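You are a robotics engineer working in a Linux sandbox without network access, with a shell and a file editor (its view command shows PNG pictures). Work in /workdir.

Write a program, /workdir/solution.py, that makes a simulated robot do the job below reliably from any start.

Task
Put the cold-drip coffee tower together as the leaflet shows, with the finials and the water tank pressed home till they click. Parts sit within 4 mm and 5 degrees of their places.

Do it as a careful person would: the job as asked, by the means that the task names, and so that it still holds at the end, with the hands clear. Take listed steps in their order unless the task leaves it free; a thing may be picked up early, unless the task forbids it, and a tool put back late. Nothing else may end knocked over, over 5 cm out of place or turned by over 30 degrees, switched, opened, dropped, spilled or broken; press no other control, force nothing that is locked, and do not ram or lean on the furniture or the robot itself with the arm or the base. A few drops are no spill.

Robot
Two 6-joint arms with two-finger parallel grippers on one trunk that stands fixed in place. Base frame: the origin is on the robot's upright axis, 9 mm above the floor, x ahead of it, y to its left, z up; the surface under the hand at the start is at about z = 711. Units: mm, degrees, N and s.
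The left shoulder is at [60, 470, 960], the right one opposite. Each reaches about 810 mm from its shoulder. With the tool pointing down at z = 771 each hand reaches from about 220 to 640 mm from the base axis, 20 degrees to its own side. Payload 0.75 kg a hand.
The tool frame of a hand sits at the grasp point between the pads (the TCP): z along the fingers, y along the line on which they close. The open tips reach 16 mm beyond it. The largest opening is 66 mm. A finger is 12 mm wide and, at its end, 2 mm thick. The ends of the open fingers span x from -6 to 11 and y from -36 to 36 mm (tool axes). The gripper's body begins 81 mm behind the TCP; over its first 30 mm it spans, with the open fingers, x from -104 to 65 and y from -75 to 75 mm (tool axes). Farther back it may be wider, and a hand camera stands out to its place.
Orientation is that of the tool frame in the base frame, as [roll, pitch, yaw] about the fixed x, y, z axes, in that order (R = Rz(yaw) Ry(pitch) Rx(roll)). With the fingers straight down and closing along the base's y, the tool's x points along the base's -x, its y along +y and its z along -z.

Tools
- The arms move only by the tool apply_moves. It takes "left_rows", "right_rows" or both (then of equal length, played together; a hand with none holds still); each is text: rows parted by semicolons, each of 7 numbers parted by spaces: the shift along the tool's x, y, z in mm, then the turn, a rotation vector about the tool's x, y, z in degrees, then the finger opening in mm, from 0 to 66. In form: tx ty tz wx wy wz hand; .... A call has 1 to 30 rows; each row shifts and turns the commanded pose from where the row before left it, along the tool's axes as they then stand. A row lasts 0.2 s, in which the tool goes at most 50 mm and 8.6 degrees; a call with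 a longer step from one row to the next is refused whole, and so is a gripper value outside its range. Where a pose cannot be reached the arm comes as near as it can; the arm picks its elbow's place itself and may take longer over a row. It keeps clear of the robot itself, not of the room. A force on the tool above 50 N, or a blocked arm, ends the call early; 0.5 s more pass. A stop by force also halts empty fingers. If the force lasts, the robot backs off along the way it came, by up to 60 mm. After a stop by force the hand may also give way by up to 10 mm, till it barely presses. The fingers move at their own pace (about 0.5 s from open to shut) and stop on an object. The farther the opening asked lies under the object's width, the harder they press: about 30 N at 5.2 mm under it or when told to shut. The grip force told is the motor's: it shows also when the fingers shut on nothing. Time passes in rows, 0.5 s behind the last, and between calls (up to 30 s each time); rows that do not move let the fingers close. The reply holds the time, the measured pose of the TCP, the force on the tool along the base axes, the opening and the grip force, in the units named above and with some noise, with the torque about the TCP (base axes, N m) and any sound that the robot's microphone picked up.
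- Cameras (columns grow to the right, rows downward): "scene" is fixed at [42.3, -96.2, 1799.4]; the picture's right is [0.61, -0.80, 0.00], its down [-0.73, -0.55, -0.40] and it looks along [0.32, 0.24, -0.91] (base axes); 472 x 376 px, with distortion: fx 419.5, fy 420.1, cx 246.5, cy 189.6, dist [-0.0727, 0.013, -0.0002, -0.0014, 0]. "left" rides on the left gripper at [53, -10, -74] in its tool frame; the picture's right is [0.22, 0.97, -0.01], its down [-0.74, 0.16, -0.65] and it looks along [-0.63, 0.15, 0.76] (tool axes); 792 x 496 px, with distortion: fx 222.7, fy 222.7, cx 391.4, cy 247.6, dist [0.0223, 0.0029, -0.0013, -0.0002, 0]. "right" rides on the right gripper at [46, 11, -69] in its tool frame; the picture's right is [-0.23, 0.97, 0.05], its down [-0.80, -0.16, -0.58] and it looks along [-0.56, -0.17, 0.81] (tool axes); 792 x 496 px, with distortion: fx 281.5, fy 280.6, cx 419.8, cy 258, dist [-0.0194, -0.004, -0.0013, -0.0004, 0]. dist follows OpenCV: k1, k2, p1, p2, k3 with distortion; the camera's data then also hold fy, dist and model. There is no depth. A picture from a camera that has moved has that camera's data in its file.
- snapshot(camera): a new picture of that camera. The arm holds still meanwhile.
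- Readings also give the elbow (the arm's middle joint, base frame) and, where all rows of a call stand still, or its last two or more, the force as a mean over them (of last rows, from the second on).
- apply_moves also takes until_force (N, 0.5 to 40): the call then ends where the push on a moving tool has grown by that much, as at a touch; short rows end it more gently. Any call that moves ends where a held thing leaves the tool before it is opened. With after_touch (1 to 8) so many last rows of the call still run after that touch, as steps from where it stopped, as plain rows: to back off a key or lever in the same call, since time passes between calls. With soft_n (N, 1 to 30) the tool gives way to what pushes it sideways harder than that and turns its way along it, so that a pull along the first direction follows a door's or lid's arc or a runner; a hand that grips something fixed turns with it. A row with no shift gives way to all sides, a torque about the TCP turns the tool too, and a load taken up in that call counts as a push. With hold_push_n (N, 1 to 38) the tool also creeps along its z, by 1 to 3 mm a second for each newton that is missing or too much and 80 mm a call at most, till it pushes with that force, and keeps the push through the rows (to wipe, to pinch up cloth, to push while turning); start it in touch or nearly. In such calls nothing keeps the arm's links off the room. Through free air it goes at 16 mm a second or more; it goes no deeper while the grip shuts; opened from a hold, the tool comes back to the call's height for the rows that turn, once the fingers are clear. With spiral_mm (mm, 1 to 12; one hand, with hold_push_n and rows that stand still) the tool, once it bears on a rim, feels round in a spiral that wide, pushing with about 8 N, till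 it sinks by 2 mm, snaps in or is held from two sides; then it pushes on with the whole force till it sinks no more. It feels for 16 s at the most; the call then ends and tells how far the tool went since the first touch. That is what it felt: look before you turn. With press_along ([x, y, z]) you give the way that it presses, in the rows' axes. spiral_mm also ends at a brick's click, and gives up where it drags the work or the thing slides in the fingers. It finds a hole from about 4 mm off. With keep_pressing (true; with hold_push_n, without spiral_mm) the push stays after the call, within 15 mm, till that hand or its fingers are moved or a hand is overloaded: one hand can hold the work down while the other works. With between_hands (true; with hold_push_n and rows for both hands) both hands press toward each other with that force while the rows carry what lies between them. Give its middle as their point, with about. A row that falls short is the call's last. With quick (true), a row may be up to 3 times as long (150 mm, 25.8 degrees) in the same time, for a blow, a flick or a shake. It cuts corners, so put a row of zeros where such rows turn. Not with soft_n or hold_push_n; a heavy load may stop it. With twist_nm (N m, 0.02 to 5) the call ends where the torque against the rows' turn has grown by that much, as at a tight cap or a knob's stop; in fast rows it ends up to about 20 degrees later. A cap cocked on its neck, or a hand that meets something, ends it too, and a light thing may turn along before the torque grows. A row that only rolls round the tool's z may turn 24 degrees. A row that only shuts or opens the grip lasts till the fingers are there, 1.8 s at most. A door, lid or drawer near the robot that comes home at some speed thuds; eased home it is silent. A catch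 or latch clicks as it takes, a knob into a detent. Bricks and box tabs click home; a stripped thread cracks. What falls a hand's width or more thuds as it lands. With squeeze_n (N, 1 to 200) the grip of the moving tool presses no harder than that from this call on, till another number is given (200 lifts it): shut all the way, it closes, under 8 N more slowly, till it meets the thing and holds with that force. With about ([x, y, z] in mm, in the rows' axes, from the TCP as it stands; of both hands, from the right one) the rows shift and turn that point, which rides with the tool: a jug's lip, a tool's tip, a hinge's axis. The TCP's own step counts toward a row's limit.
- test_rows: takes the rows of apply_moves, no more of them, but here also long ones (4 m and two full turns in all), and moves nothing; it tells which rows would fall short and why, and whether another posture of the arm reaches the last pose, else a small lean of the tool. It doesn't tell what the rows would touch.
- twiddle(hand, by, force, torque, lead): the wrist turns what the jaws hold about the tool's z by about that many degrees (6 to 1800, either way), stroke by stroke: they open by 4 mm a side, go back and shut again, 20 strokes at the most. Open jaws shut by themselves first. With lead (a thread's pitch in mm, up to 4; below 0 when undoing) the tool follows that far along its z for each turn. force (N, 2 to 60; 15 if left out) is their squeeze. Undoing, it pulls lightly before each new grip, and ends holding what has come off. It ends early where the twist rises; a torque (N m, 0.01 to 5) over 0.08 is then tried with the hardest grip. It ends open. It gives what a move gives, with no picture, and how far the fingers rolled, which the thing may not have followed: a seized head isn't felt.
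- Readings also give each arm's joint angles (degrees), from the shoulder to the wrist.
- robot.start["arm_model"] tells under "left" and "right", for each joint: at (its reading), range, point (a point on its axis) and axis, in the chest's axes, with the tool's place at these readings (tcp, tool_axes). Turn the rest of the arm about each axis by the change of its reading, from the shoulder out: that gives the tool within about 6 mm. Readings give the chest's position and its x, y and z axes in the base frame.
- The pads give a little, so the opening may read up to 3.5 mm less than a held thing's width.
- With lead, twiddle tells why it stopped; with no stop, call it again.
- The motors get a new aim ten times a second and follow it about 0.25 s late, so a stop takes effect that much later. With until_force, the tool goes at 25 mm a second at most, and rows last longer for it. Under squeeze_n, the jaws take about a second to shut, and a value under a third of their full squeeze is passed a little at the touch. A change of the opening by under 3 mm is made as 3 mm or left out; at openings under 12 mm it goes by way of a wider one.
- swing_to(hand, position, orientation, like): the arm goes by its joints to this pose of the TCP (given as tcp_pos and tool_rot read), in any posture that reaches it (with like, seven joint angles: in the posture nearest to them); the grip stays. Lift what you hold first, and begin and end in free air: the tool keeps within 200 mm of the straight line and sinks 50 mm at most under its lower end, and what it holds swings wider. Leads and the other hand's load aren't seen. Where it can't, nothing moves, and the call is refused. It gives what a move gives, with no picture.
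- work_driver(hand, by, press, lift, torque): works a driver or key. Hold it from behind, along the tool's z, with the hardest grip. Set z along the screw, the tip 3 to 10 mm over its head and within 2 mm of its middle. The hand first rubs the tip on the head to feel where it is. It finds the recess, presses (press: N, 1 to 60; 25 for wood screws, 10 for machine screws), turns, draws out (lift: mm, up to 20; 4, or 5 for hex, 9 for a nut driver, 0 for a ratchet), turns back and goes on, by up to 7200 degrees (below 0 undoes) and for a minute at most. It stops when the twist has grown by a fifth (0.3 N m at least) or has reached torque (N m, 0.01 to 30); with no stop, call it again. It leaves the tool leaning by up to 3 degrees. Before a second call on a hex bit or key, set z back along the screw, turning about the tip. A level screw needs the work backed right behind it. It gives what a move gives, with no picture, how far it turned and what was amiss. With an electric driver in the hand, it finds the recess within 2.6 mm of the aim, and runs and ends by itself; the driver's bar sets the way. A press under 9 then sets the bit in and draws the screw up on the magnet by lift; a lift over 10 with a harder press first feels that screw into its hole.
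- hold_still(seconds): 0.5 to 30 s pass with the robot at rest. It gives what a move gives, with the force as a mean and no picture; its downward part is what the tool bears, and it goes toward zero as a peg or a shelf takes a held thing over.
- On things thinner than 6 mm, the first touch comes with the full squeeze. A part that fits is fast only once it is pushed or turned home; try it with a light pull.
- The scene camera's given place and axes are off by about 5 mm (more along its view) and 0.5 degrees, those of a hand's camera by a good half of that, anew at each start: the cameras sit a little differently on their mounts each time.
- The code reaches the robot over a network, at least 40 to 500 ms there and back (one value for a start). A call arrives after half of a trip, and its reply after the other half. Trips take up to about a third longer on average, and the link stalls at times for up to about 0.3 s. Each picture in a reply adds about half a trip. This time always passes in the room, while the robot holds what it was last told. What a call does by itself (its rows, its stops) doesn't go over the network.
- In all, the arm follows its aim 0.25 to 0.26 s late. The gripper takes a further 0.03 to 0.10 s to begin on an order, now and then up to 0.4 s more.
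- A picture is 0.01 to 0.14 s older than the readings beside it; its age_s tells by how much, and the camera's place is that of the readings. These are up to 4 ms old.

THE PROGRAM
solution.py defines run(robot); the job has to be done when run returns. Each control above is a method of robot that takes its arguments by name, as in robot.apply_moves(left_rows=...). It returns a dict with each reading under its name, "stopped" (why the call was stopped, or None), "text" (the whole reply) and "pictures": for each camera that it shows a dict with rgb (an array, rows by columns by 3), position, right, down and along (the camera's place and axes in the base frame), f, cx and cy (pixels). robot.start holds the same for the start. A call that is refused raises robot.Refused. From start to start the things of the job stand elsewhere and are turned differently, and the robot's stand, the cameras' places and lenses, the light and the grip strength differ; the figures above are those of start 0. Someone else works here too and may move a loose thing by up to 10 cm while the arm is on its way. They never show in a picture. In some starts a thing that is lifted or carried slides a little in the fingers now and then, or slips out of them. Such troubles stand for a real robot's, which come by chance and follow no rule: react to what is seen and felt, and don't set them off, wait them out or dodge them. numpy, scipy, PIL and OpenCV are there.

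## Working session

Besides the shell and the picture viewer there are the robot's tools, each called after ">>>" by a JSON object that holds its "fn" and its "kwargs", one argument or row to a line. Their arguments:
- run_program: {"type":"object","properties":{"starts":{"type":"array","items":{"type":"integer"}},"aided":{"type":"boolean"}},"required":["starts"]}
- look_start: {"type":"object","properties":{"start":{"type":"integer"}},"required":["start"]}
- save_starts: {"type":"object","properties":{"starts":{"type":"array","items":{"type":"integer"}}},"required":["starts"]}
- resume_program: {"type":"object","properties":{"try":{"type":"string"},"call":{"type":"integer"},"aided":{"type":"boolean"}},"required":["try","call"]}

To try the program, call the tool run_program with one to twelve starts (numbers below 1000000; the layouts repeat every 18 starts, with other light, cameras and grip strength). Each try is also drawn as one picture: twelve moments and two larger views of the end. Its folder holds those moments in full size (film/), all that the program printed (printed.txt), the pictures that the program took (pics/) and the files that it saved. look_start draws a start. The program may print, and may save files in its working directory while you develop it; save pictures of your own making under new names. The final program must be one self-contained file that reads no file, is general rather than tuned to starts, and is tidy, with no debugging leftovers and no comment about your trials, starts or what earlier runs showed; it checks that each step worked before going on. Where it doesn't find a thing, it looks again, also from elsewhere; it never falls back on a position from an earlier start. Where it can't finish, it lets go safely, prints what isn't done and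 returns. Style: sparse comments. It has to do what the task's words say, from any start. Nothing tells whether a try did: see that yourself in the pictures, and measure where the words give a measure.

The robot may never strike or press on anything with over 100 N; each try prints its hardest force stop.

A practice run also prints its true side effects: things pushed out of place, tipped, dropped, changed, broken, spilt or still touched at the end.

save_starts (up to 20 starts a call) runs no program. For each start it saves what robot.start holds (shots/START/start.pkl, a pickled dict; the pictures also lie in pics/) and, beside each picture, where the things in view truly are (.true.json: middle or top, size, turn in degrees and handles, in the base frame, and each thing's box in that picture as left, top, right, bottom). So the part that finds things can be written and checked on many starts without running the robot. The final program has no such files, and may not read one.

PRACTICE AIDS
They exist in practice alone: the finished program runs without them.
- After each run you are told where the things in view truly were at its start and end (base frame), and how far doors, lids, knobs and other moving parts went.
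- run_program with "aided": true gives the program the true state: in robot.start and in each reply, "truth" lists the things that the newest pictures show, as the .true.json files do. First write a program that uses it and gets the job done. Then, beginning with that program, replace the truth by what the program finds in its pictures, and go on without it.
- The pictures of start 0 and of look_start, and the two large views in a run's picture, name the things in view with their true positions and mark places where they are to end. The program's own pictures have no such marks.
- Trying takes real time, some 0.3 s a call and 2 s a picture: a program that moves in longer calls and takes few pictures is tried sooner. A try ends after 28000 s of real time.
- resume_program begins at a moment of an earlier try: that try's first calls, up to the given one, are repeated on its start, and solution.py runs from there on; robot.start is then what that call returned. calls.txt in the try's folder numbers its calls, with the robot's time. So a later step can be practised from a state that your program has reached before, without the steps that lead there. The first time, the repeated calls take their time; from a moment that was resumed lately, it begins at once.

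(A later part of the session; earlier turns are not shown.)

View /workdir/v/m.png

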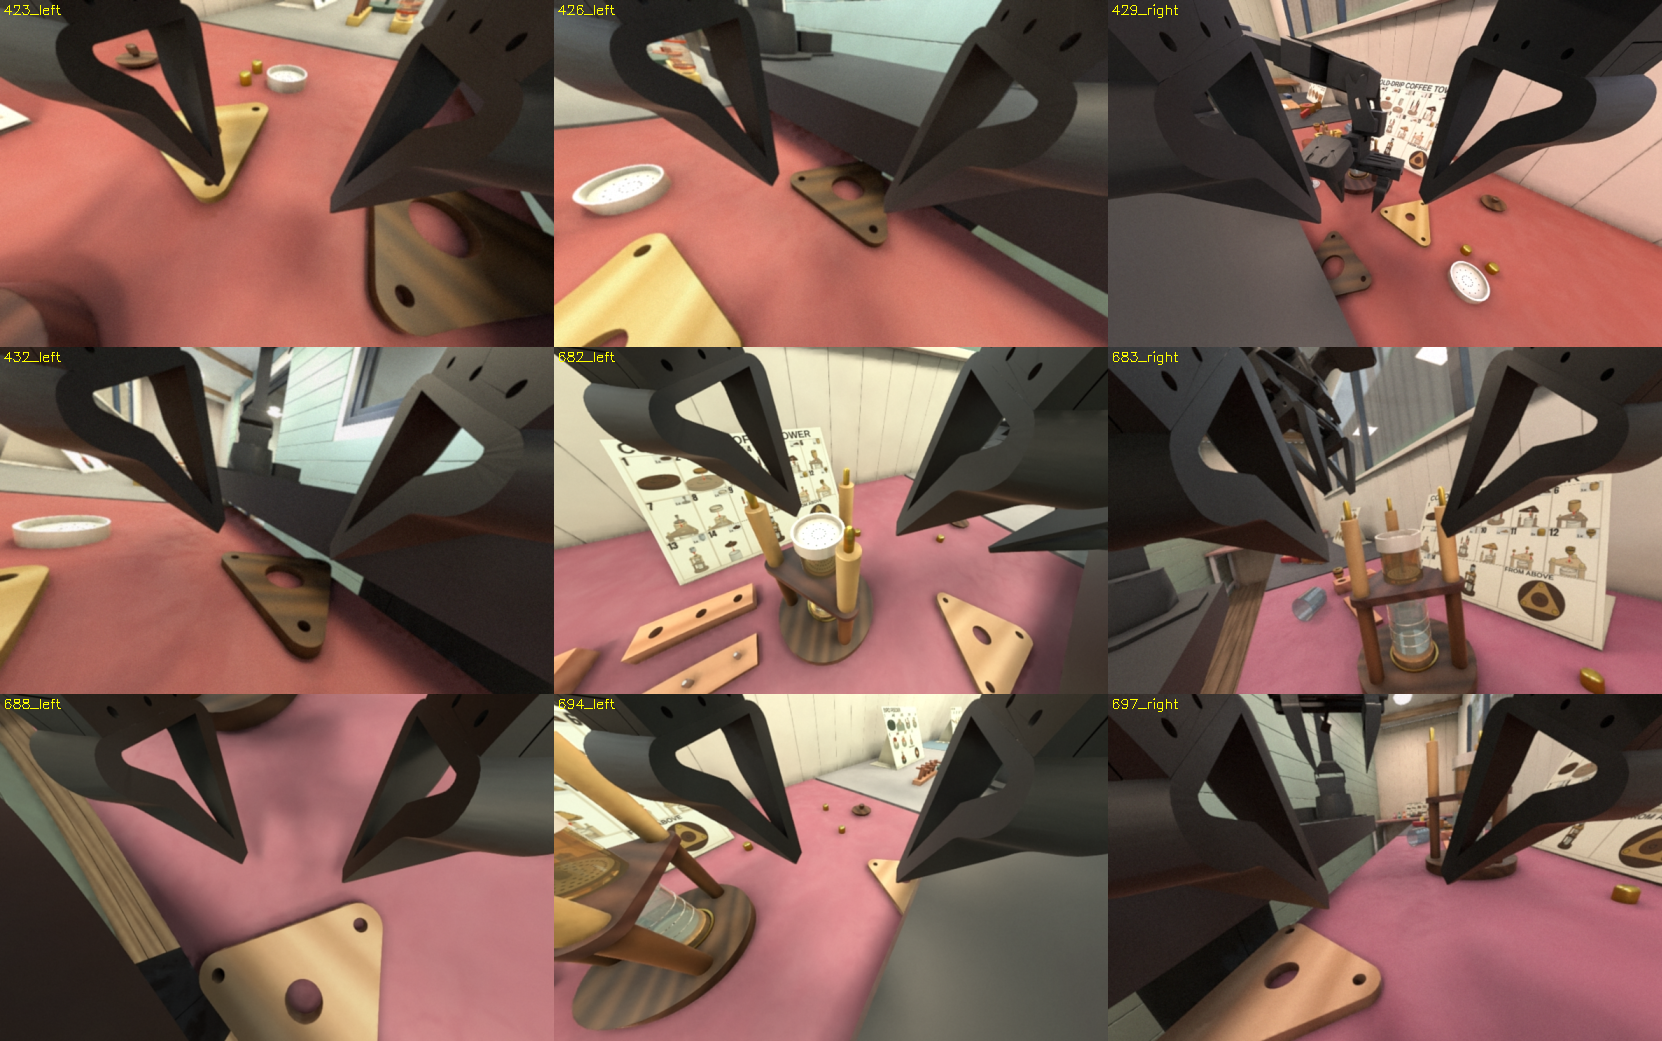

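```bash
cd /workdir; wc -l src/*; cat src/g_plan.py
```

```text
   138 src/a_geom.py
   268 src/b_shapes.py
   113 src/c_view.py
   123 src/d_arm.py
   289 src/e_world.py
   313 src/f_find.py
   404 src/g_plan.py
   763 src/h_job.py
  2411 total


# ---------------------------------------------------------------- planning

HOME = np.radians([0, -35, 115, 0, 85, 0])
LIMITS = np.radians([[-120, -100, 24, -170, -100, -170], [120, 66, 172, 170, 121, 170]])
# Where the fingers can take each turned part, the usual way first: (height, radius, how far beyond the TCP).
GRIPS = {"coaster": [(9.3, 30, 12), (6, 30, 10)], "beaker": [(58, 28, 9), (35, 28, 11), (12, 28, 11)],
         "long post": [(105, 10, 10), (113, 10, 12), (85, 10, 11), (55, 10, 11), (24, 10, 12), (141, 4, 12)],
         "cup": [(54, 27, 9), (28, 27, 11)], "sieve": [(36.5, 6.5, 11), (18, 3, 11)], "spreader": [(10, 30, 11), (6, 30, 12)],
         "short post": [(73, 10, 10), (80, 10, 12), (55, 10, 11), (32, 10, 11), (9, 10, 12), (100, 4, 12)],
         "finial": [(9, 9, 11)], "valve": [(39, 16.8, 9), (33, 16.8, 12)],
         "tank": [(61, 28.5, 2), (74, 28.5, 9), (40, 28.5, 9)], "lid": [(21, 8, 11), (7.5, 30, 11), (7.5, 30, 5)]}
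# Rims to pinch where a part is too wide to come free of the open fingers: (point, thickness, pad).
RIMS = {"spreader": [([0, -28.9, 13.8], 2.5, 13)]}
# The favourite angle between the fingers and a part's axis, where that isn't 20 degrees.
LEANS = {"coaster": 10, "long post": 30, "sieve": 10, "spreader": 10, "short post": 30, "tank": 60}
# Tilts from which these parts drop back on their foot when they are let go on the table.
TILTS = {"sieve": (20, 35), "lid": (25, 45, 60, 73)}
ROLLERS = ("long post", "short post", "finial")
SHELF_PAD, WALL_GAP = 12.0, 40.0
SIGHT_LINES = np.array([(0, -14, 0), (0, -7, 0), (0, 0, 0), (0, 7, 0), (0, 14, 0), (-20, 0, -15), (-40, 0, -20)])
WORST, DETOUR, LONGEST_PUSH = 30.0, 5.0, 90

Grasp = namedtuple("Grasp", "side pose width pad usual")
Station = namedtuple("Station", "pose grip above slide opening q cost")
Option = namedtuple("Option", "cost grasp stations")
Stroke = namedtuple("Stroke", "side start above q end shift")


class Trouble(Exception):
    pass


def other(side):
    return HANDS[side == "left"]


def holds(thing, scale):
    """Ways to hold a part: (awkwardness, the tool's axes, the point between the pads, width, pad, whether it's usual)."""
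    if thing.kind not in GRIPS:
        outer, bore = POST_CIRCLE / 2 + thing.shape.rounding, thing.shape.bore
        places, leans, favourite = [([0, -(outer + bore) / 2, 6.5], outer - bore, SHELF_PAD)], range(-30, 31, 10), 0
    else:
        places = [(UP * height, 2 * radius, pad) for height, radius, pad in GRIPS[thing.kind]] + RIMS.get(thing.kind, [])
        places.sort(key=lambda place: place[1] * scale > WIDEST - 3)
        leans, favourite = range(0, 171, 10), LEANS.get(thing.kind, 20)
    for (i, place), lean, roll in itertools.product(enumerate(places), leans, (0, np.pi)):
        cost = ((abs(lean) - favourite) / 25) ** 2 + bool(roll and lean) * (0.5 + abs(lean) / 40)
        yield min(cost, 6 + cost / 6) + 3 * bool(i), tool_rot(np.pi * (lean < 0), abs(lean) * DEG, roll), *place, not i
    for roll in (-np.pi / 2, np.pi / 2) * (thing.kind == "finial"):
        yield 12, tool_rot(0, np.pi / 2, roll), thing.shape.middle, thing.shape.height, 12, False


def hand_gaps(tool, opening, points):
    """How near points come to the fingers, and to the rest of the hand."""
    gaps = [solid.distance(unapply(pose, points)).min() for solid, pose in hand_solids(tool, opening)]
    return min(gaps[:-len(PALM)]), min(gaps[-len(PALM):])


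def grasps(thing, side, scale):
    """Tool poses in the part's frame; each stands for all its turns about the part's axis."""
    for cost, rot, at, width, pad, usual in holds(thing, scale):
        pose = frame(rot, np.multiply(at, scale) - pad * rot[:, 2])
        fingers, palm = hand_gaps(pose, width * scale + 6, thing.shape.cloud * scale)
        if palm > 8 and (fingers > 0 or thing.kind not in GRIPS):
            failures = sum(old.side == side and norm(gap(old.pose, pose) * [1, 1, 1, 57, 57, 57]) < 15 for old in thing.failed)
            yield Option(cost + 2 * failures, Grasp(side, pose, width * scale, pad, usual), ())


def spins(thing):
    return [frame(rot_z(a * DEG)) for a in range(0, 360, 15 if thing.kind in GRIPS else 120)]


def skews(thing, grasp, pose):
    """Tool poses in a part's frame from which the closing fingers turn it into a grasp, with the angles."""
    middle = frame(None, apply(grasp.pose, grasp.pad * UP))
    turns = thing.kind in ROLLERS and abs(pose[2, 2]) < 0.4 and abs(grasp.pose[2, 1]) < 0.5
    return [(middle @ frame(rot_x(angle * DEG)) @ inverse(middle) @ grasp.pose, abs(angle))
            for angle in (-18, 18, -36, 36) if turns]


def landing(world, thing, pose):
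    """Where a part comes to rest that is let go on the table in this pose."""
    if lies_flat(world, thing, pose):
        return pose
    slip = unit(pose[:3, 2] * [1, 1, 0]) * (1 - pose[2, 2]) * thing.shape.radius * 0.9
    return frame(None, np.r_[(pose[:3, 3] - slip)[:2], world.table])


def span(width):
    return min(WIDEST, width + 12)


def strain(q):
    """How awkward a posture is for fine work."""
    room = np.minimum(q - LIMITS[0], LIMITS[1] - q) / DEG
    if room.min() < 0 or abs(q[4]) < 10 * DEG:
        return np.inf
    return (np.exp(-room / 9).sum() * 3 + 6 * np.exp(-(abs(q[4]) / DEG - 10) / 7)
            + 0.25 * q[3] ** 2 + 0.06 * q[5] ** 2)


class Room:
    """What one arm and its load have to keep clear of."""

    def __init__(self, world, side, without=(), other_arm=()):
        self.world, self.side = world, side
        clouds = [world.cloud(thing) for thing in world.things if thing not in without and thing.hand != side]
        far = other(side)
        for q in other_arm:
            clouds += [apply(pose, solid.cloud) for solid, pose in
                       hand_solids(world.tool(far, q), world.arms[far].width) + link_solids(far, q)]
        self.clouds = clouds = clouds + world.shunned
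        self.middles = np.array([cloud.mean(0) for cloud in clouds])
        self.extents = np.array([norm(cloud - cloud.mean(0)).max() for cloud in clouds])
        # The table's top, and the wall behind the leaflet.
        self.bounds = np.r_[UP, -world.table][None]
        for leaflet in world.all("leaflet"):
            front = unit(world.pose(leaflet)[:3, 2] * [1, 1, 0])
            self.bounds = np.vstack([self.bounds, np.r_[front, WALL_GAP - (world.cloud(leaflet) @ front).min()]])

    def distance(self, solid, pose, scale=1.0):
        middle, extent = apply(pose, solid.middle * scale), solid.extent * scale + 45
        own = apply(pose, solid.cloud * scale)
        least = min((own @ self.bounds[:, :3].T + self.bounds[:, 3]).min(), 45)
        if middle[0] - extent < PLATE_EDGE:
            least = min(least, PLATE.distance(own).min())
        for i in np.flatnonzero(norm(self.middles - middle) < self.extents + extent):
            points = self.clouds[i][norm(self.clouds[i] - middle) < extent]
            if len(points):
                least = min(least, solid.distance(unapply(pose, points) / scale).min() * scale)
        return least

    def off_body(self, q, opening):
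        tool = chain(self.side, q)[0]
        if PLATE.distance(tool[:3, 3]) > 280:
            return np.inf
        hand = np.vstack([apply(pose, solid.cloud) for solid, pose in hand_solids(tool, opening)])
        return min(solid.distance(hand).min() for solid in BODY) - PLATE_MARGIN

    def clearances(self, q, opening):
        """Free space round the fingers, and round the rest of the arm."""
        solids = hand_solids(self.world.tool(self.side, q), opening) + link_solids(self.side, q)[1:]
        found = [(solid is FINGER[0], self.distance(solid, pose)) for solid, pose in solids]
        return min(d for tip, d in found if tip), min(self.off_body(q, opening), *(d for tip, d in found if not tip))

    def clearance(self, q, opening, load=None):
        least = min(self.clearances(q, opening))
        if load:
            shape, local = load
            least = min(least, self.distance(shape, self.world.tool(self.side, q) @ local, self.world.scale))
        return least

    def slide(self, thing, grasp, tool, q):
        """The level shift by which the hand goes in and out round a part that nearly fills it or lies by the plate."""
        back = unit(np.cross(tool[:3, 1], UP))
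        back *= np.sign(back[0] if tool[0, 3] < PLATE_EDGE + 110 else back @ (SHOULDER[self.side] - tool[:3, 3]))
        for far in [16 * (grasp.width > WIDEST - 7)] + [30, 45, 60] * (thing.kind in GRIPS):
            column = (self.world.joints(self.side, shifted(tool, far * back + rise * UP), q) for rise in range(0, 120, 20))
            if tool[0, 3] > PLATE_EDGE + 170 or all(self.off_body(at, span(grasp.width)) > 4 for at in column):
                return far * back
        return None

    def way_out(self, tool, q, opening, load, part, bound, leeway=0.0):
        """The cost of rising from a part into free air, straight up or else backward, and where that ends."""
        for slant in (0, 0.8):
            for rise in range(35, 180, 20):
                above = shifted(tool, rise * (UP - slant * unit(tool[:3, 2] * [1, 1, 0])))
                high = self.world.joints(self.side, above, q)
                cost = strain(high) / 2 + 5 * slant
                if cost >= bound or min(self.clearances(high, opening)) + leeway < 4:
                    break
                if min(hand_gaps(above, opening, part)) > 8 and self.clearance(high, opening, load) > 24:
                    return cost, above
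        return np.inf, None

    def station(self, thing, grasp, pose, bound, sunk, taking):
        """The best way for the hand to stand at a part in this pose, and where above that it is free."""
        world, side, best, options = self.world, self.side, None, []
        leeway = 2.0 if thing.hand == side else 0.0
        part, load = apply(pose, thing.shape.cloud * world.scale), (thing.shape, inverse(grasp.pose))
        overhang = PLATE_EDGE + 30 - part[:, 0].min()
        for spin, (grip, skew) in itertools.product(spins(thing), [(grasp.pose, 0)] + skews(thing, grasp, pose) * taking):
            tool = pose @ spin @ grip
            if abs(tool[2, 1]) < 0.55 and tool[2, 2] < 0.4:
                q = world.joints(side, tool, HOME / 2)
                options.append((strain(q) + 8 * tool[2, 1] ** 2 + skew / 4, len(options), tool, q, grip, grasp.width + skew / 3))
        for cost, _, tool, q, grip, girth in sorted(options):
            if cost >= bound:
                break
            for opening in (span(girth), span(girth - 6)):
                fingers, rest = self.clearances(q, opening)
                if not -3 < fingers < 1.5:
                    break
                cost += 1.5
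            slide = self.slide(thing, grasp, tool, q) if fingers + leeway >= 0.5 and rest + leeway >= 4 else None
            if slide is None:
                continue
            if slide.any() and min(self.clearances(world.joints(side, shifted(tool, slide), q), opening)) < -leeway:
                continue
            cost += 3 * np.exp(-max(fingers, 0) / 3) + 6 * np.exp(-(rest - 4) / 6) + max(0, norm(slide) - 16) / 15
            start = shifted(tool, [max(overhang, slide[0], 0), 0, sunk])
            extra, above = self.way_out(start, q, opening, load, part, bound - cost, leeway)
            if cost + extra < bound:
                bound = cost + extra
                best = Station(tool, grip, above, slide, opening, q, bound)
        return best

    def route(self, start, goal, opening, load, barred, rng):
        """Postures to swing through, with as wide a margin as there is room for."""
        world, side, stops = self.world, self.side, []
        for share in (0, 1, 0.3, 0.65):
            q = start + share * (goal - start)
            tool = world.tool(side, q)
            for rise, back in ((60, 0), (130, 0), (130, 50), (230, 0), (220, 100), (40, 110), (130, 200)):
                stops.append(world.joints(side, shifted(tool, rise * UP - back * rot_z(q[0])[:, 0]), q))
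            stops += [np.r_[q[0], HOME[1:]], np.r_[q[0], HOME[1:3], q[3:]], np.r_[q[0], np.radians([-35, 95, 0, 70, 0])]]
        for margin in (35, 24, 14):
            stops = [q for q in stops if (q > LIMITS[0]).all() and (q < LIMITS[1]).all()]
            way = self.shortest([start, goal] + stops, opening, load, barred, margin)
            if way:
                return way
            stops += [q + 0.25 * rng.normal(size=6) for q in stops[:20]]
        raise Trouble("the %s arm has no free way" % side)

    def shortest(self, nodes, opening, load, barred, margin):
        """The shortest way from the first posture to the second by way of the others, or None. A load is kept low."""
        free = [min(margin, self.clearance(q, opening, load) - 5) for q in nodes[:2]] + [margin] * len(nodes)
        blocked = [any(np.allclose(q, bad, atol=0.03) for bad in barred) for q in nodes]
        heights = np.array([chain(self.side, q)[0][2, 3] for q in nodes])
        tolls = 0.5 + bool(load) * ((heights - heights[:2].max()).clip(0) / 50 + (heights - heights[:2].min()).clip(0) / 400)

        def clear(a, b):
            path = np.linspace(nodes[a], nodes[b], int(np.abs(nodes[b] - nodes[a]) @ [20, 20, 15, 8, 8, 4]) + 3)
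            track = np.array([chain(self.side, q)[0][:3, 3] for q in path])
            needed = np.minimum(free[a] + 0.1 * norm(track - track[0]), free[b] + 0.1 * norm(track - track[-1]))
            return (track[:, 2].min() > track[[0, -1], 2].min() - 40
                    and all(self.clearance(q, opening, load) >= min(least, margin) for q, least in zip(path, needed)))

        queue, reached = [(0.0, 0.0, [0])], set()
        while queue:
            _, length, way = heapq.heappop(queue)
            if way[-1] in reached or (len(way) > 1 and not clear(*way[-2:])):
                continue
            if way[-1] == 1:
                return [nodes[i] for i in way[1:]]
            reached.add(way[-1])
            for i, q in enumerate(nodes):
                if not blocked[i] or (i == 1 and len(way) > 1):
                    further = length + tolls[i] + np.abs(q - nodes[way[-1]]).max()
                    heapq.heappush(queue, (further + np.abs(nodes[1] - q).max(), further, way + [i]))
        return None


class Planner:
    """Chooses hand, grasp and stations for taking one part to a pose, by way of the table if need be."""

    def __init__(self, world, thing, mat, without=None):
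        self.world, self.thing, self.mat = world, thing, mat
        self.rooms = {side: Room(world, side, [thing, without]) for side in HANDS}
        self.bare = [option for side in HANDS for option in grasps(thing, side, world.scale)]

    def best(self, options, pose, sunk=0.0, bound=WORST):
        """The cheapest of the options once it also has to stand at this pose, or None."""
        found = None
        for cost, grasp, stations in sorted(options, key=lambda option: option.cost):
            taking = not (stations or self.thing.hand)
            station = cost < bound and self.rooms[grasp.side].station(self.thing, grasp, pose, bound - cost, sunk, taking)
            if station:
                bound = cost + station.cost
                found = Option(bound, grasp, stations + (station,))
        return found

    def every(self, pose, sunk=0.0):
        """The options that can stand at this pose; unusual ones only if there are few others."""
        found = []
        for usual in (True, False):
            if len(found) < 6:
                found += filter(None, (self.best([option], pose, sunk) for option in self.bare if option.grasp.usual == usual))
        return found

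    def effort(self):
        option = self.best(self.bare, self.world.pose(self.thing))
        return option.cost if option else 2 * WORST

    def starts(self):
        thing = self.thing
        if thing.hand:
            return [Option(0.0, thing.grasp._replace(pose=inverse(self.world.local(thing))), ())]
        return self.every(self.world.pose(thing))

    def spots(self, mat):
        """Poses in which the part could wait on the table."""
        world, shape, scale = self.world, self.thing.shape, self.world.scale
        taken = np.vstack([world.cloud(thing) for thing in world.things if thing is not self.thing])
        free = cKDTree(taken[:, :2]).query(mat[:, :2])[0] - shape.extent * scale
        reach = np.array([norm((mat - SHOULDER[side])[:, :2]) for side in HANDS])
        places = []
        for awkward in [reach.max(0)] * 5 + list(np.abs(reach - 450)):
            score = awkward - 2 * np.minimum(free, 60) + 1e4 * (free < 6)
            places.append(mat[np.argmin(score + sum(1e3 * (norm(mat - place) < 70) for place in places))])
        now = self.thing.lean
        ways = [(lean, period) for lean, _, period in shape.rests()
                if (shape.stands if not lean else 85 * DEG < lean < max(now, np.pi / 2) + 0.1 or abs(lean - now) < 0.1)]
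        ways += [(tilt * DEG, 2 * np.pi) for tilt in TILTS.get(self.thing.kind, ()) if now > 0.5]
        for (lean, period), place in itertools.product(sorted(ways), places * bool(free.max() >= 6)):
            for angle in np.arange(0, period + 1e-6 * (not period), 45 * DEG):
                rot = rot_z(angle) @ rot_y(lean)
                yield frame(rot, np.r_[(place - rot @ shape.middle * scale)[:2], world.table + shape.depth(lean) * scale])

    def park(self):
        """The option for setting the part down well away from the tower, and the spot."""
        away = norm((self.mat - self.world.pose(self.world.all("base")[0])[:3, 3])[:, :2]) > 200 + self.thing.shape.extent
        starts = self.starts()
        found = [(self.best(starts, spot), spot) for spot in self.spots(self.mat[away])]
        found = [(option, spot) for option, spot in found if option]
        if not found:
            raise Trouble("there is no room to put the %s down" % self.thing.kind)
        return min(found, key=lambda entry: entry[0].cost - 10 * entry[1][2, 2])

    def plan(self, goal, sunk, rng):
        """The option to carry out next, and the spot on the table where it ends, unless it ends at the goal."""
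        starts = self.starts()
        chosen, via = self.best(starts, goal, sunk), None
        bound = chosen.cost - DETOUR if chosen else 2 * WORST
        if bound > DETOUR:
            ends, spots = self.every(goal, sunk), list(self.spots(self.mat))
            least = min([option.cost for option in ends] + [bound])
            for spot in spots:
                first = self.best(starts, spot, 0, bound - least)
                second = first and self.best(ends, landing(self.world, self.thing, spot), 0, bound - first.cost)
                if second:
                    chosen, via, bound = first, spot, first.cost + second.cost
            for spot in sorted(spots, key=lambda spot: 0.1 * rng.random() - spot[2, 2]):
                if ends and not chosen:
                    chosen, via = self.best(starts, spot), spot
        if not chosen:
            raise Trouble("no hand can bring the %s to its place" % self.thing.kind)
        return chosen, via

    def pusher(self, point, way):
        """The best way for shut fingers to come down behind a point and push on: (free length, side, pose, above, posture)."""
        world, options, best = self.world, [], (0,)
        for side, heading, tilt, roll in itertools.product(HANDS, range(0, 360, 30), (5, 25, 42, 56), range(0, 360, 90)):
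            rot = tool_rot(heading * DEG, tilt * DEG, roll * DEG)
            tool = frame(rot, point - 16 * rot[:, 2])
            options.append((strain(world.joints(side, tool, HOME / 2)) + tilt / 20, len(options), side, tool))
        rooms = {side: Room(world, side) for side in HANDS}
        for (cost, _, side, tool), back in itertools.product(sorted(options), (12, 28)):
            if cost > WORST or best[0] == LONGEST_PUSH:
                break
            start, q = shifted(tool, -back * way), world.joints(side, tool, HOME / 2)

            def free(room, by):
                return np.greater(room.clearances(world.joints(side, shifted(start, by), q), 0), (0.5, 4)).all()

            if free(rooms[side], 0) and free(rooms[side], 20 * UP):
                lengths = range(0, LONGEST_PUSH + 1, 15)
                far = max(itertools.takewhile(lambda far: free(self.rooms[side], (far + back - 6) * way), lengths), default=0)
                above = rooms[side].way_out(start, q, 0, None, point[None], WORST)[1] if far > best[0] else None
                if above is not None:
                    best = far, side, start, above, q
        return best

    def stroke(self):
        """The straight push that leaves the part easiest to take, or None."""
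        world, shape = self.world, self.thing.shape
        pose, cloud, others = world.pose(self.thing), world.cloud(self.thing), np.vstack(self.rooms["left"].clouds)
        middle, foot, best, bound = cloud.mean(0), cloud[:, 2].min(), None, WORST
        for angle in bearing(pose[:3, 2]) + np.radians(np.arange(0, 360, 30)):
            way, along = rot_z(angle)[:, 0], (cloud - middle) @ rot_z(angle)
            gaps = [shape.distance(unapply(shifted(pose, far * way), others) / world.scale).min()
                    for far in range(0, LONGEST_PUSH + 1, 5)]
            room = 5 * len(list(itertools.takewhile(lambda free: free > min(gaps[0], 4) - 1.5, gaps[1:])))
            rear = along[np.argmin(along[:, 0] + 3 * np.abs(along[:, 1]))]
            point = np.r_[(middle + rear[0] * way)[:2], np.clip(middle[2] + rear[2] - 8, foot + 6.5, foot + 20)]
            reach, *pusher = self.pusher(point, way) if room >= 30 else (0,)
            for far in range(30, min(room, reach) + 1, 15):
                after = self.best(self.bare, shifted(pose, far * way), 0, bound - far / 30)
                if after:
                    bound, best = after.cost + far / 30, Stroke(*pusher, point + (far - 6) * way, far * way)
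        return best


def viewpoint(world, side, target, other_arm, steep, load):
    """A posture from which this hand's camera has a near, free and fresh view of a point, or None."""
    room, far, options = Room(world, side, other_arm=other_arm), other(side), []
    poses = {thing: world.pose(thing) for thing in world.things if not thing.hand}
    solids = hand_solids(world.tool(far, other_arm[-1]), world.arms[far].width) + [(PLATE, np.eye(4))]
    for distance, height, swerve in itertools.product((190, 240, 300, 380), (20, 32, 45, 60), range(-160, 161, 20)):
        heading = bearing(target - SHOULDER[side]) + swerve * DEG
        ray = rot_z(heading) @ rot_y(height * DEG)[:, 0]
        eye, rot = target - distance * ray, tool_rot(heading, (72 - height) * DEG)
        q = world.joints(side, frame(rot, eye - rot @ world.mount(side)[:3, 3]), HOME)
        if (q > LIMITS[0] + 0.05).all() and (q < LIMITS[1] - 0.05).all() and abs(q[4]) > 8 * DEG:
            points = target - 25 * ray + SIGHT_LINES @ rot_z(heading).T
            hidden = world.hidden(points, eye, poses)
            for solid, pose in solids:
                hidden |= solid.depth(unapply(pose, eye), unit(points - eye) @ pose[:3, :3], 5) < distance
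            stale = norm(eye - (world.tool(side) @ world.mount(side))[:3, 3]) < 50
            cost = distance / 100 + abs(height - steep) / 25 + abs(swerve) / 80 + 5 * hidden.mean() + 2 * stale
            options.append((cost, len(options), q))
    return next((q for _, _, q in sorted(options) if room.clearance(q, WIDEST, load) > 40), None)
```

```bash
cd /workdir; sed -n 1,400p src/h_job.py
```

```text
# ---------------------------------------------------------------- looking and moving

# Hand poses that together see the whole mat, for the right arm: (bearing, distance, tilt, roll, swerve).
SURVEY = [(0, 280, -15, 0, 0), (-20, 220, -15, -50, 0), (-20, 340, -15, -80, 0), (-20, 460, -15, -80, 0),
          (0, 460, -15, -80, 0), (15, 470, 0, 0, 0), (50, 460, 15, -40, 0), (40, 220, 15, -40, 0), (50, 280, 15, -40, 0),
          (60, 400, -15, 40, 0), (62, 400, 35, 20, -25), (44, 410, 35, 60, 25)]

# Stages of a search: how far off to look, how far off to expect the thing, how far inside the mat, least likeness.
SEARCHES = [(1, 150, (20, 40), 0.26), (190, 300, (20, 40), 0.22)] + [(190, 300, (20, 40), 0.18)] * 2
SWEEPS = [(1500, 1500, (20, 40), 0.16)] * 3 + [(1500, 1500, (0, 0), 0.1)] * 3

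# How much of a part's outline usually matches edges, and the share of that which counts as seen.
USUAL_MATCH = defaultdict(lambda: 0.6, coaster=0.5, beaker=0.38, cup=0.4, finial=0.42, valve=0.45, tank=0.27)
LEAST_MATCH = defaultdict(lambda: 0.5, beaker=0.37, tank=0.45, lid=0.4)


def log(*a):
    pass


def shown(pose, goal):
    return (gap(goal, pose) / [1, 1, 1, DEG, DEG, DEG]).round(1)


class Lost(Exception):
    """Raised with a thing that is not where it should be."""


def spread_over(world):
    """Places on the table between the things that lie on it."""
    cells = grid((215, 800), (-800, 800), 15).reshape(-1, 3)
    middles = [world.middle(thing)[:2] for thing in world.things]
    return cells[Delaunay(middles).find_simplex(cells[:, :2]) >= 0]


class Rig:
    """The two arms with their cameras, and what they know of the table."""

    def __init__(self, robot):
        self.robot = robot
        self.arms = {side: Arm(robot, side) for side in HANDS}
        self.world = World(self.arms)
        self.rng = np.random.default_rng(0)
        self.base = self.region = self.mat = None
        self.sweeps = 0

    def tower(self):
        return [thing for thing in self.world.things if thing.built]

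    def missing(self):
        return list((Counter(ORDER + list(FIXTURES)) - Counter(thing.kind for thing in self.world.things)).elements())

    def held(self, side):
        return next((thing for thing in self.world.things if thing.hand == side), None)

    def load(self, side):
        thing = self.held(side)
        return thing and (thing.shape, self.world.local(thing))

    def look(self, side):
        reply = self.robot.snapshot(camera=side)
        self.arms[side].listen(reply)
        return self.world.view(side, reply["pictures"][side])

    def survey(self):
        views = []
        for arm in self.arms.values():
            arm.swing(HOME)
        for side, arm in self.arms.items():
            sign = DEG if side == "right" else -DEG
            for angle, distance, tilt, roll, swerve in SURVEY:
                at = SHOULDER[side] + rot_z(sign * angle)[:, 0] * distance - 5 * UP
                arm.swing(joints(side, frame(tool_rot(sign * (angle + swerve), tilt * DEG, sign * roll), at)))
                arm.rest()
                views.append(self.look(side))
            arm.swing(HOME)
        self.take_in(views)

    def take_in(self, views):
        world = self.world
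        if len(calibrate(world, views, self.rng)) < 2:
            raise Trouble("the base is not in sight")
        self.base = world.things[0]
        self.base.built = True
        for view in views:
            world.aim(view)
        balance(world, self.base, views)
        y = world.pose(self.base)[1, 3]
        self.region = (170, 800), (y - 610, y + 610)
        self.take_stock([kind for kind in ORDER if kind != "tank"], views, self.region, 0.3, False)
        world.fit(views, world.things)
        self.take_stock(["leaflet"], views, ((520, 800), (y - 250, y + 250)), 0.25, False)
        self.take_stock([kind for kind in self.missing() if kind in FIXTURES], views, self.region, 0.25, False)
        for least, any_way in ((0.25, False), (0.25, True), (0.2, True)):
            self.take_stock(self.missing(), views, self.region, least, any_way)
        world.fit(views, [thing for thing in world.things if thing.kind in SHAPES])
        world.commit()
        self.mat = spread_over(world)
        for rack, post in itertools.product(world.all("short rack"), world.all("short post")):
            peg = apply(inverse(world.pose(rack)) @ world.pose(post), PEG.cloud * world.scale) / world.scale
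            rack.shape.cloud = np.vstack([rack.shape.cloud, peg[rack.shape.outside(peg) < 0]])
        log("missing", self.missing(), "scale", world.scale, "table", world.table)

    def take_stock(self, kinds, views, region, least, any_way):
        world, found = self.world, []
        for kind, pose in identify(world, kinds, views, region, self.rng, least, any_way):
            found.append(world.add(kind))
            settle(world, found[-1], pose)
            claim(world, found[-1], views)
        return found

    def match(self, views, group, others, cov):
        """Fits a group of things from where they should be, and from where a search puts them if that is much better."""
        world = self.world

        def fit():
            for view in views:
                view.slack = np.zeros(6)
            found = world.fit(views, group + others)
            shares, counts = np.array([found[thing] for thing in group]).T
            return shares / [USUAL_MATCH[thing.kind] for thing in group] @ counts / max(counts.sum(), 20)

        start = world.x
        quality, kept = fit(), (world.x, world.posterior)
        if quality < 0.85:
            world.x = start
            world.search(views, group, cov, self.rng)
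            searched = fit()
            log("    searched %.2f %.2f" % (quality, searched))
            if searched > quality + 0.1:
                return searched
            world.x, world.posterior = kept
        return quality

    def observe(self, views, thing, tower=()):
        """Refines the belief from new pictures, if they show the thing about where it should be."""
        world, tower = self.world, [part for part in tower if part is not thing]
        standing = self.match(views, tower, [], world.cov) if tower else 1
        if standing < LEAST_MATCH["base"]:
            log("  obs tower %.2f BAD" % standing)
            world.revert()
            raise Lost(self.base)
        quality = self.match(views, [thing], tower, world.posterior if tower else world.cov)
        log("  obs %s %.2f tower %.2f" % (thing.kind, quality, standing), "BAD" * bool(quality < LEAST_MATCH[thing.kind]))
        if quality < LEAST_MATCH[thing.kind]:
            world.revert()
            return False
        world.commit()
        return True

    def strays(self, views):
        """The things that these views should show clearly, and don't."""
        things = [thing for thing in self.world.things
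                  if not (thing.hand or thing.vouched or thing.built and thing is not self.base)]
        found = self.world.support(views, things, 3)
        log("   near", *["%s %.2f/%d" % (t.kind, s / c, c) for t, s, c in zip(things, *found) if c > 20 and s < 0.3 * c])
        return [thing for thing, support, count in zip(things, *found)
                if count > 15 + thing.shape.extent / 2 and support < 0.14 * count]

    def confirm(self, thing, side):
        """Checks that a loose part and its neighbours still lie where they were, and measures the part afresh."""
        world, views = self.world, [self.look(side)]
        world.loosen(thing.index, resting_doubt(world, thing, world.pose(thing)) * 0.8)
        for stray in self.strays(views) if self.observe(views, thing) else [thing]:
            raise Lost(stray)

    def looks_at(self, target, steep):
        views = []
        for side in HANDS:
            if norm((target - SHOULDER[side])[:2]) < 800 and self.watch(side, target, steep=steep):
                self.arms[side].rest()
                views.append(self.look(side))
        return views

    def searches(self, track):
        """Looks along a track, then farther and farther off. Yields the views, their region and the least likeness."""
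        views, track = [], np.reshape(track, (-1, 3))[:, :2].clip(*np.transpose(self.region))
        spots = np.vstack([thinned(track, int(norm(track[-1] - track[0]) / 150) + 1),
                           grid((220, 760), np.add(self.region[1], 110), 170).reshape(-1, 3)[:, :2]])
        off, done = cKDTree(track).query(spots)[0], -1
        for near, reach, rim, least in SEARCHES + SWEEPS * (self.sweeps < 12):
            self.sweeps += near > 1000
            for spot in spots[(off > done) & (off <= near)]:
                views += self.looks_at(np.r_[spot, self.world.table], 60)
            box, done = np.c_[track.min(0) - reach, track.max(0) + reach], near
            yield views, box.clip(*np.add(self.region, np.outer(rim, [1, -1])).T[..., None]), least

    def examine(self, thing, views):
        """Settles from close views which way a thing lies, and tells whether it is there at all."""
        world, usual = self.world, USUAL_MATCH[thing.kind]

        def fit(pose):
            world.revert()
            settle(world, thing, pose)
            share, count = world.fit(views, [thing])[thing]
            odds = (1 if lies_flat(world, thing, pose) else 0.85) * (0.75 if thing.shape.clear and pose[2, 2] < -0.9 else 1)
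            return (share - usual / 3) * count * odds, share / usual, count

        poses = [world.pose(thing)] + rivals(world, thing, views, self.rng)
        fits = [fit(pose) for pose in poses]
        log("  examined", thing.kind, *["%d:%.0f/%.2f" % (arccos(p[2, 2]) / DEG, *f[:2]) for f, p in sorted(zip(fits, poses), key=lambda e: -e[0][0])[:8]])
        _, quality, count = fit(poses[fits.index(max(fits))])
        if quality > min(0.55, LEAST_MATCH[thing.kind] + 0.1) and count > 20:
            world.commit()
            return True
        world.revert()
        return False

    def seek(self, kind, track):
        """Finds a thing that is missing, and with it any others that prove to have moved."""
        world = self.world
        for views, region, least in self.searches(track):
            strays = [thing for thing in self.strays(views) if not thing.built]
            world.things = [thing for thing in world.things if thing not in strays]
            found = self.take_stock([kind] + [thing.kind for thing in strays], views, region, least, True)
            for thing in found + strays:
                thing.vouched = True
                if thing in found and thing.kind in SHAPES:
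                    close = [view for steep in (60, 30) for view in self.looks_at(world.middle(thing), steep)]
                    views += close
                    if not self.examine(thing, close or views):
                        world.doubted.append((thing.kind, world.middle(thing)))
                        world.things.remove(thing)
                elif thing in strays and thing.kind != kind and thing.kind in self.missing():
                    world.things.append(thing)
                log("  stray" if thing in strays else "  found" if thing in world.things else "  false", thing.kind, world.middle(thing) - world.table * UP, world.pose(thing)[:3, 2])
            if any(thing in found for thing in world.all(kind)):
                return True
            if kind in FIXTURES:
                break
        return False

    def seek_tower(self):
        world, tower = self.world, self.tower()
        for views, region, least in self.searches(world.pose(self.base)[:3, 3]):
            rest = world.things = [thing for thing in world.things if not thing.built]
            found = self.take_stock(["base"], views, region, least, False)
            world.things = tower + [thing for thing in rest if thing not in found]
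            if found:
                old, fits = world.pose(self.base), []
                for angle in np.radians(np.arange(-60, 60, 3)):
                    pose = frame(rot_z(angle) @ old[:3, :3], np.r_[world.pose(found[0])[:2, 3], old[2, 3]])
                    world.carry(tower, pose @ np.linalg.inv(world.pose(self.base)))
                    fits.append((world.support(views, tower, 1.5)[0].sum(), angle, pose))
                world.carry(tower, max(fits)[2] @ np.linalg.inv(world.pose(self.base)))
                world.jolt(tower, doubt(3, 0.1, 0.02, 3))
                log("  found tower", world.pose(self.base)[:3, 3], max(fits)[1] / DEG)
                if self.match(views, tower, [], world.cov) > LEAST_MATCH["base"]:
                    world.commit()
                    self.base.vouched = True
                    return
                world.revert()
        raise Trouble("the tower is nowhere in sight")

    def travel(self, side, goal):
        """Swings an arm to a posture, round whatever is in the way."""
        arm, world, barred = self.arms[side], self.world, []
        room = Room(world, side, other_arm=[self.arms[other(side)].q])
        while np.abs(goal - arm.q).max() > 4 * DEG:
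            if len(barred) > 3:
                raise Trouble("the %s arm is blocked" % side)
            world.loosen(ARM_STATES[side][:9], [0.06 * DEG] * 6 + [0.5] * 3)
            for q in room.route(arm.q, goal, arm.width, self.load(side), barred, self.rng):
                arm.swing(q)
                if self.held(side):
                    self.feel(self.held(side))
                if np.abs(q - arm.q).max() > 4 * DEG:
                    log("  swing STOP", arm.stopped, (q - arm.q) / DEG)
                    barred.append(q)
                    break

    def hover(self, side, station):
        self.travel(other(side), HOME)
        self.travel(side, self.world.joints(side, station.above, station.q))

    def feel(self, thing):
        """Checks by the grip's width that a part is between the fingers."""
        if not max(SHUT, thing.grasp.width - 5.5) < self.arms[thing.grasp.side].width < thing.grasp.width + 4.5:
            log("  WIDTH", self.arms[thing.grasp.side].width)
            raise Lost(thing)
        thing.felt_at = self.world.middle(thing)

    def watch(self, side, target, planned=(), steep=30):
        q = viewpoint(self.world, side, target, [self.arms[other(side)].q, *planned], steep, self.load(side))
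        if q is not None:
            with contextlib.suppress(Trouble):
                self.travel(side, q)
                return True
        return False

    def glide(self, side, goal, step):
        """Takes the tool to a pose, easing out; on a way down it is over the goal before it arrives."""
        arm, world = self.arms[side], self.world
        start, path = world.tool(side), [arm.q]
        move = gap(start, goal)
        count = int(norm(move * [1, 1, 1, 150, 150, 150]) / step * 1.4) + 1
        haste = np.array([1.4, 1.4, 1, 1.4, 1.4, 1.4])
        for share in np.sin(np.arange(1, count + 1) / count * np.pi / 2) ** 1.3:
            path.append(world.joints(side, nudged(start, move * np.minimum(1, share * haste)), path[-1]))
        arm.follow(path[1:], keep=0.9)
        log("    glide", shown(world.tool(side), goal), arm.force, arm.stopped or "")

    def inch(self, side, wanted, way, stride, firm=False):
        """Steps along a way, correcting what is off it, till the wanted shift is made or something resists."""
        arm, pushes, owed = self.arms[side], [1.0], 0.0
        while wanted() @ way > 0.7 and len(pushes) < 40:
            ahead = wanted() @ way
            step, off = min(ahead + 0.3, np.clip(ahead / 2, 2.2, stride)), wanted() - ahead * way
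            arm.shift(step * way + off * max(0, 1 - 0.7 * firm / (norm(off) + 1e-6)))
            owed = 0.7 * max(owed, 0) + step - ahead + wanted() @ way
            rise = -arm.force @ way - np.median(pushes)
            pushes.append(-arm.force @ way)
            log("      inch", wanted().round(1), "step %.1f owed %.1f" % (step, owed), arm.force, arm.stopped or "")
            if arm.stopped or owed > 4 + firm or (rise > 3 + 3 * firm and owed > 0.8 and len(pushes) > 2):
                return False
        return True


# ---------------------------------------------------------------- the job

# Where each part goes: (what carries it, height of its foot on that, how deep it slides in or on).
SEATS = {"coaster": ("base", 21.8, 3), "beaker": ("coaster", 12, 0), "long post": ("base", 6.8, 15.3),
         "filter shelf": ("base", 127.7, 32.5), "cup": ("filter shelf", -8, 18), "sieve": ("cup", 22, 44),
         "spreader": ("cup", 60.3, 6), "short post": ("long post", 131.2, 22), "valve shelf": ("base", 226.4, 22),
         "finial": ("short post", 98, 12), "valve": ("valve shelf", -16, 26), "tank": ("valve", 33.5, 14),
         "lid": ("tank", 82, 5)}
CLICKS = ("finial", "tank")
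TOLERANCES = {"beaker": 2.3, "finial": 5, "tank": 5}
ATTEMPTS, PECKS, HARDEST_PUSH = 14, 8, 38

Seat = namedtuple("Seat", "host offset depth")


def facing(thing, pose, like):
    """The one of a part's equivalent poses that is turned most like another."""
    rot = pose[:3, :3].T @ like[:3, :3]
    angle = np.arctan2(rot[1, 0] - rot[0, 1], rot[0, 0] + rot[1, 1])
    return pose @ frame(rot_z(angle if thing.kind in GRIPS else angle - wrap(angle, 2 * np.pi / 3)))


class Builder(Rig):
    def seat_pose(self, seat):
        if not seat.host:
            return seat.offset
        spin = rot_z(bearing(self.world.pose(self.base)[:3, 0]))
        return frame(spin, apply(self.world.pose(seat.host), seat.offset * self.world.scale))

    def offset(self, thing, seat):
        pose = self.world.pose(thing)
        return gap(facing(thing, self.seat_pose(seat), pose), pose)

    def sits(self, thing, seat, within):
        off = self.offset(thing, seat)
        return max(norm(off[:2]), off[2], norm(off[3:]) / (1.4 * DEG)) < within

    def choose(self, kind):
        """The loose part of a kind that is nearest to the base, and the free seat farthest from its side."""
        world = self.world
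        host, height, depth = SEATS[kind]
        offsets = CORNERS if kind == "long post" else [np.zeros(3)]
        seats = [Seat(thing, offset + height * UP, depth * world.scale) for thing in world.all(host) for offset in offsets]
        seats = [seat for seat in seats
                 if all(norm(self.offset(thing, seat)[:2]) > 20 for thing in world.all(kind) if thing.built)]
        thing = min((thing for thing in world.all(kind) if not thing.built),
                    key=lambda thing: (not thing.hand, world.pose(thing)[2, 2] < 0.9,
                                       norm(gap(world.pose(thing), world.pose(self.base))[:2])))
        shoulder = SHOULDER[thing.hand or HANDS[bool(world.pose(thing)[1, 3] < 0)]]
        return thing, max(seats, key=lambda seat: norm(self.seat_pose(seat)[:3, 3] - shoulder))

    def search_hand(self, thing, views):
        """A held part's likeliest pose in the hand, however far it has slid or turned between the fingers."""
        world, tips = self.world, frame(None, 10 * UP)
        tool, best = world.tool(thing.hand), [world.local(thing)]
        for blur, shift, tilt in ((5, 14, 0.3), (3, 4, 0.08), (1.5, 1.2, 0.025)):
            poses = np.array([tool @ tips @ frame(rot_y(tilt * t), [shift * x, 0, shift * z]) @ inverse(tips) @ local
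                              for local, (x, z, t) in zip(itertools.cycle(best), self.rng.normal(size=(4000, 3)))])
            best = inverse(tool) @ poses[np.argsort(-rate(world, thing.shape, poses[:, :3, :3], poses[:, :3, 3], views, blur))[:30]]
        return best[0]

    def follow_slide(self, thing, views):
        """A part that has slid along its own sides still half fits where it was. Takes a far better pose if there is one."""
        world, kept = self.world, (thing.anchor, self.world.mean.copy(), self.world.cov.copy())
        before, count = world.fit(views, [thing])[thing]
        world.revert()
        if before < 0.9 * USUAL_MATCH[thing.kind] and count > 100:
            was = world.middle(thing)
            world.put(thing, self.search_hand(thing, views), doubt(1.5, 1.5, 2, 2), hand=thing.hand)
            share, seen = world.fit(views, [thing])[thing]
            if share > 1.2 * before and seen > 0.85 * count and norm(world.middle(thing) - was) > 3:
                log("  SLID", thing.kind, world.middle(thing) - was, "%.2f %.2f" % (before, share))
                world.commit()
            else:
                thing.anchor, world.mean, world.cov = kept
                world.revert()

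    def sight(self, thing, eyes, slide, tower=()):
        """Measures how a part sits in the hand, allowing for it to have slid and turned between the fingertips."""
        self.feel(thing)
```

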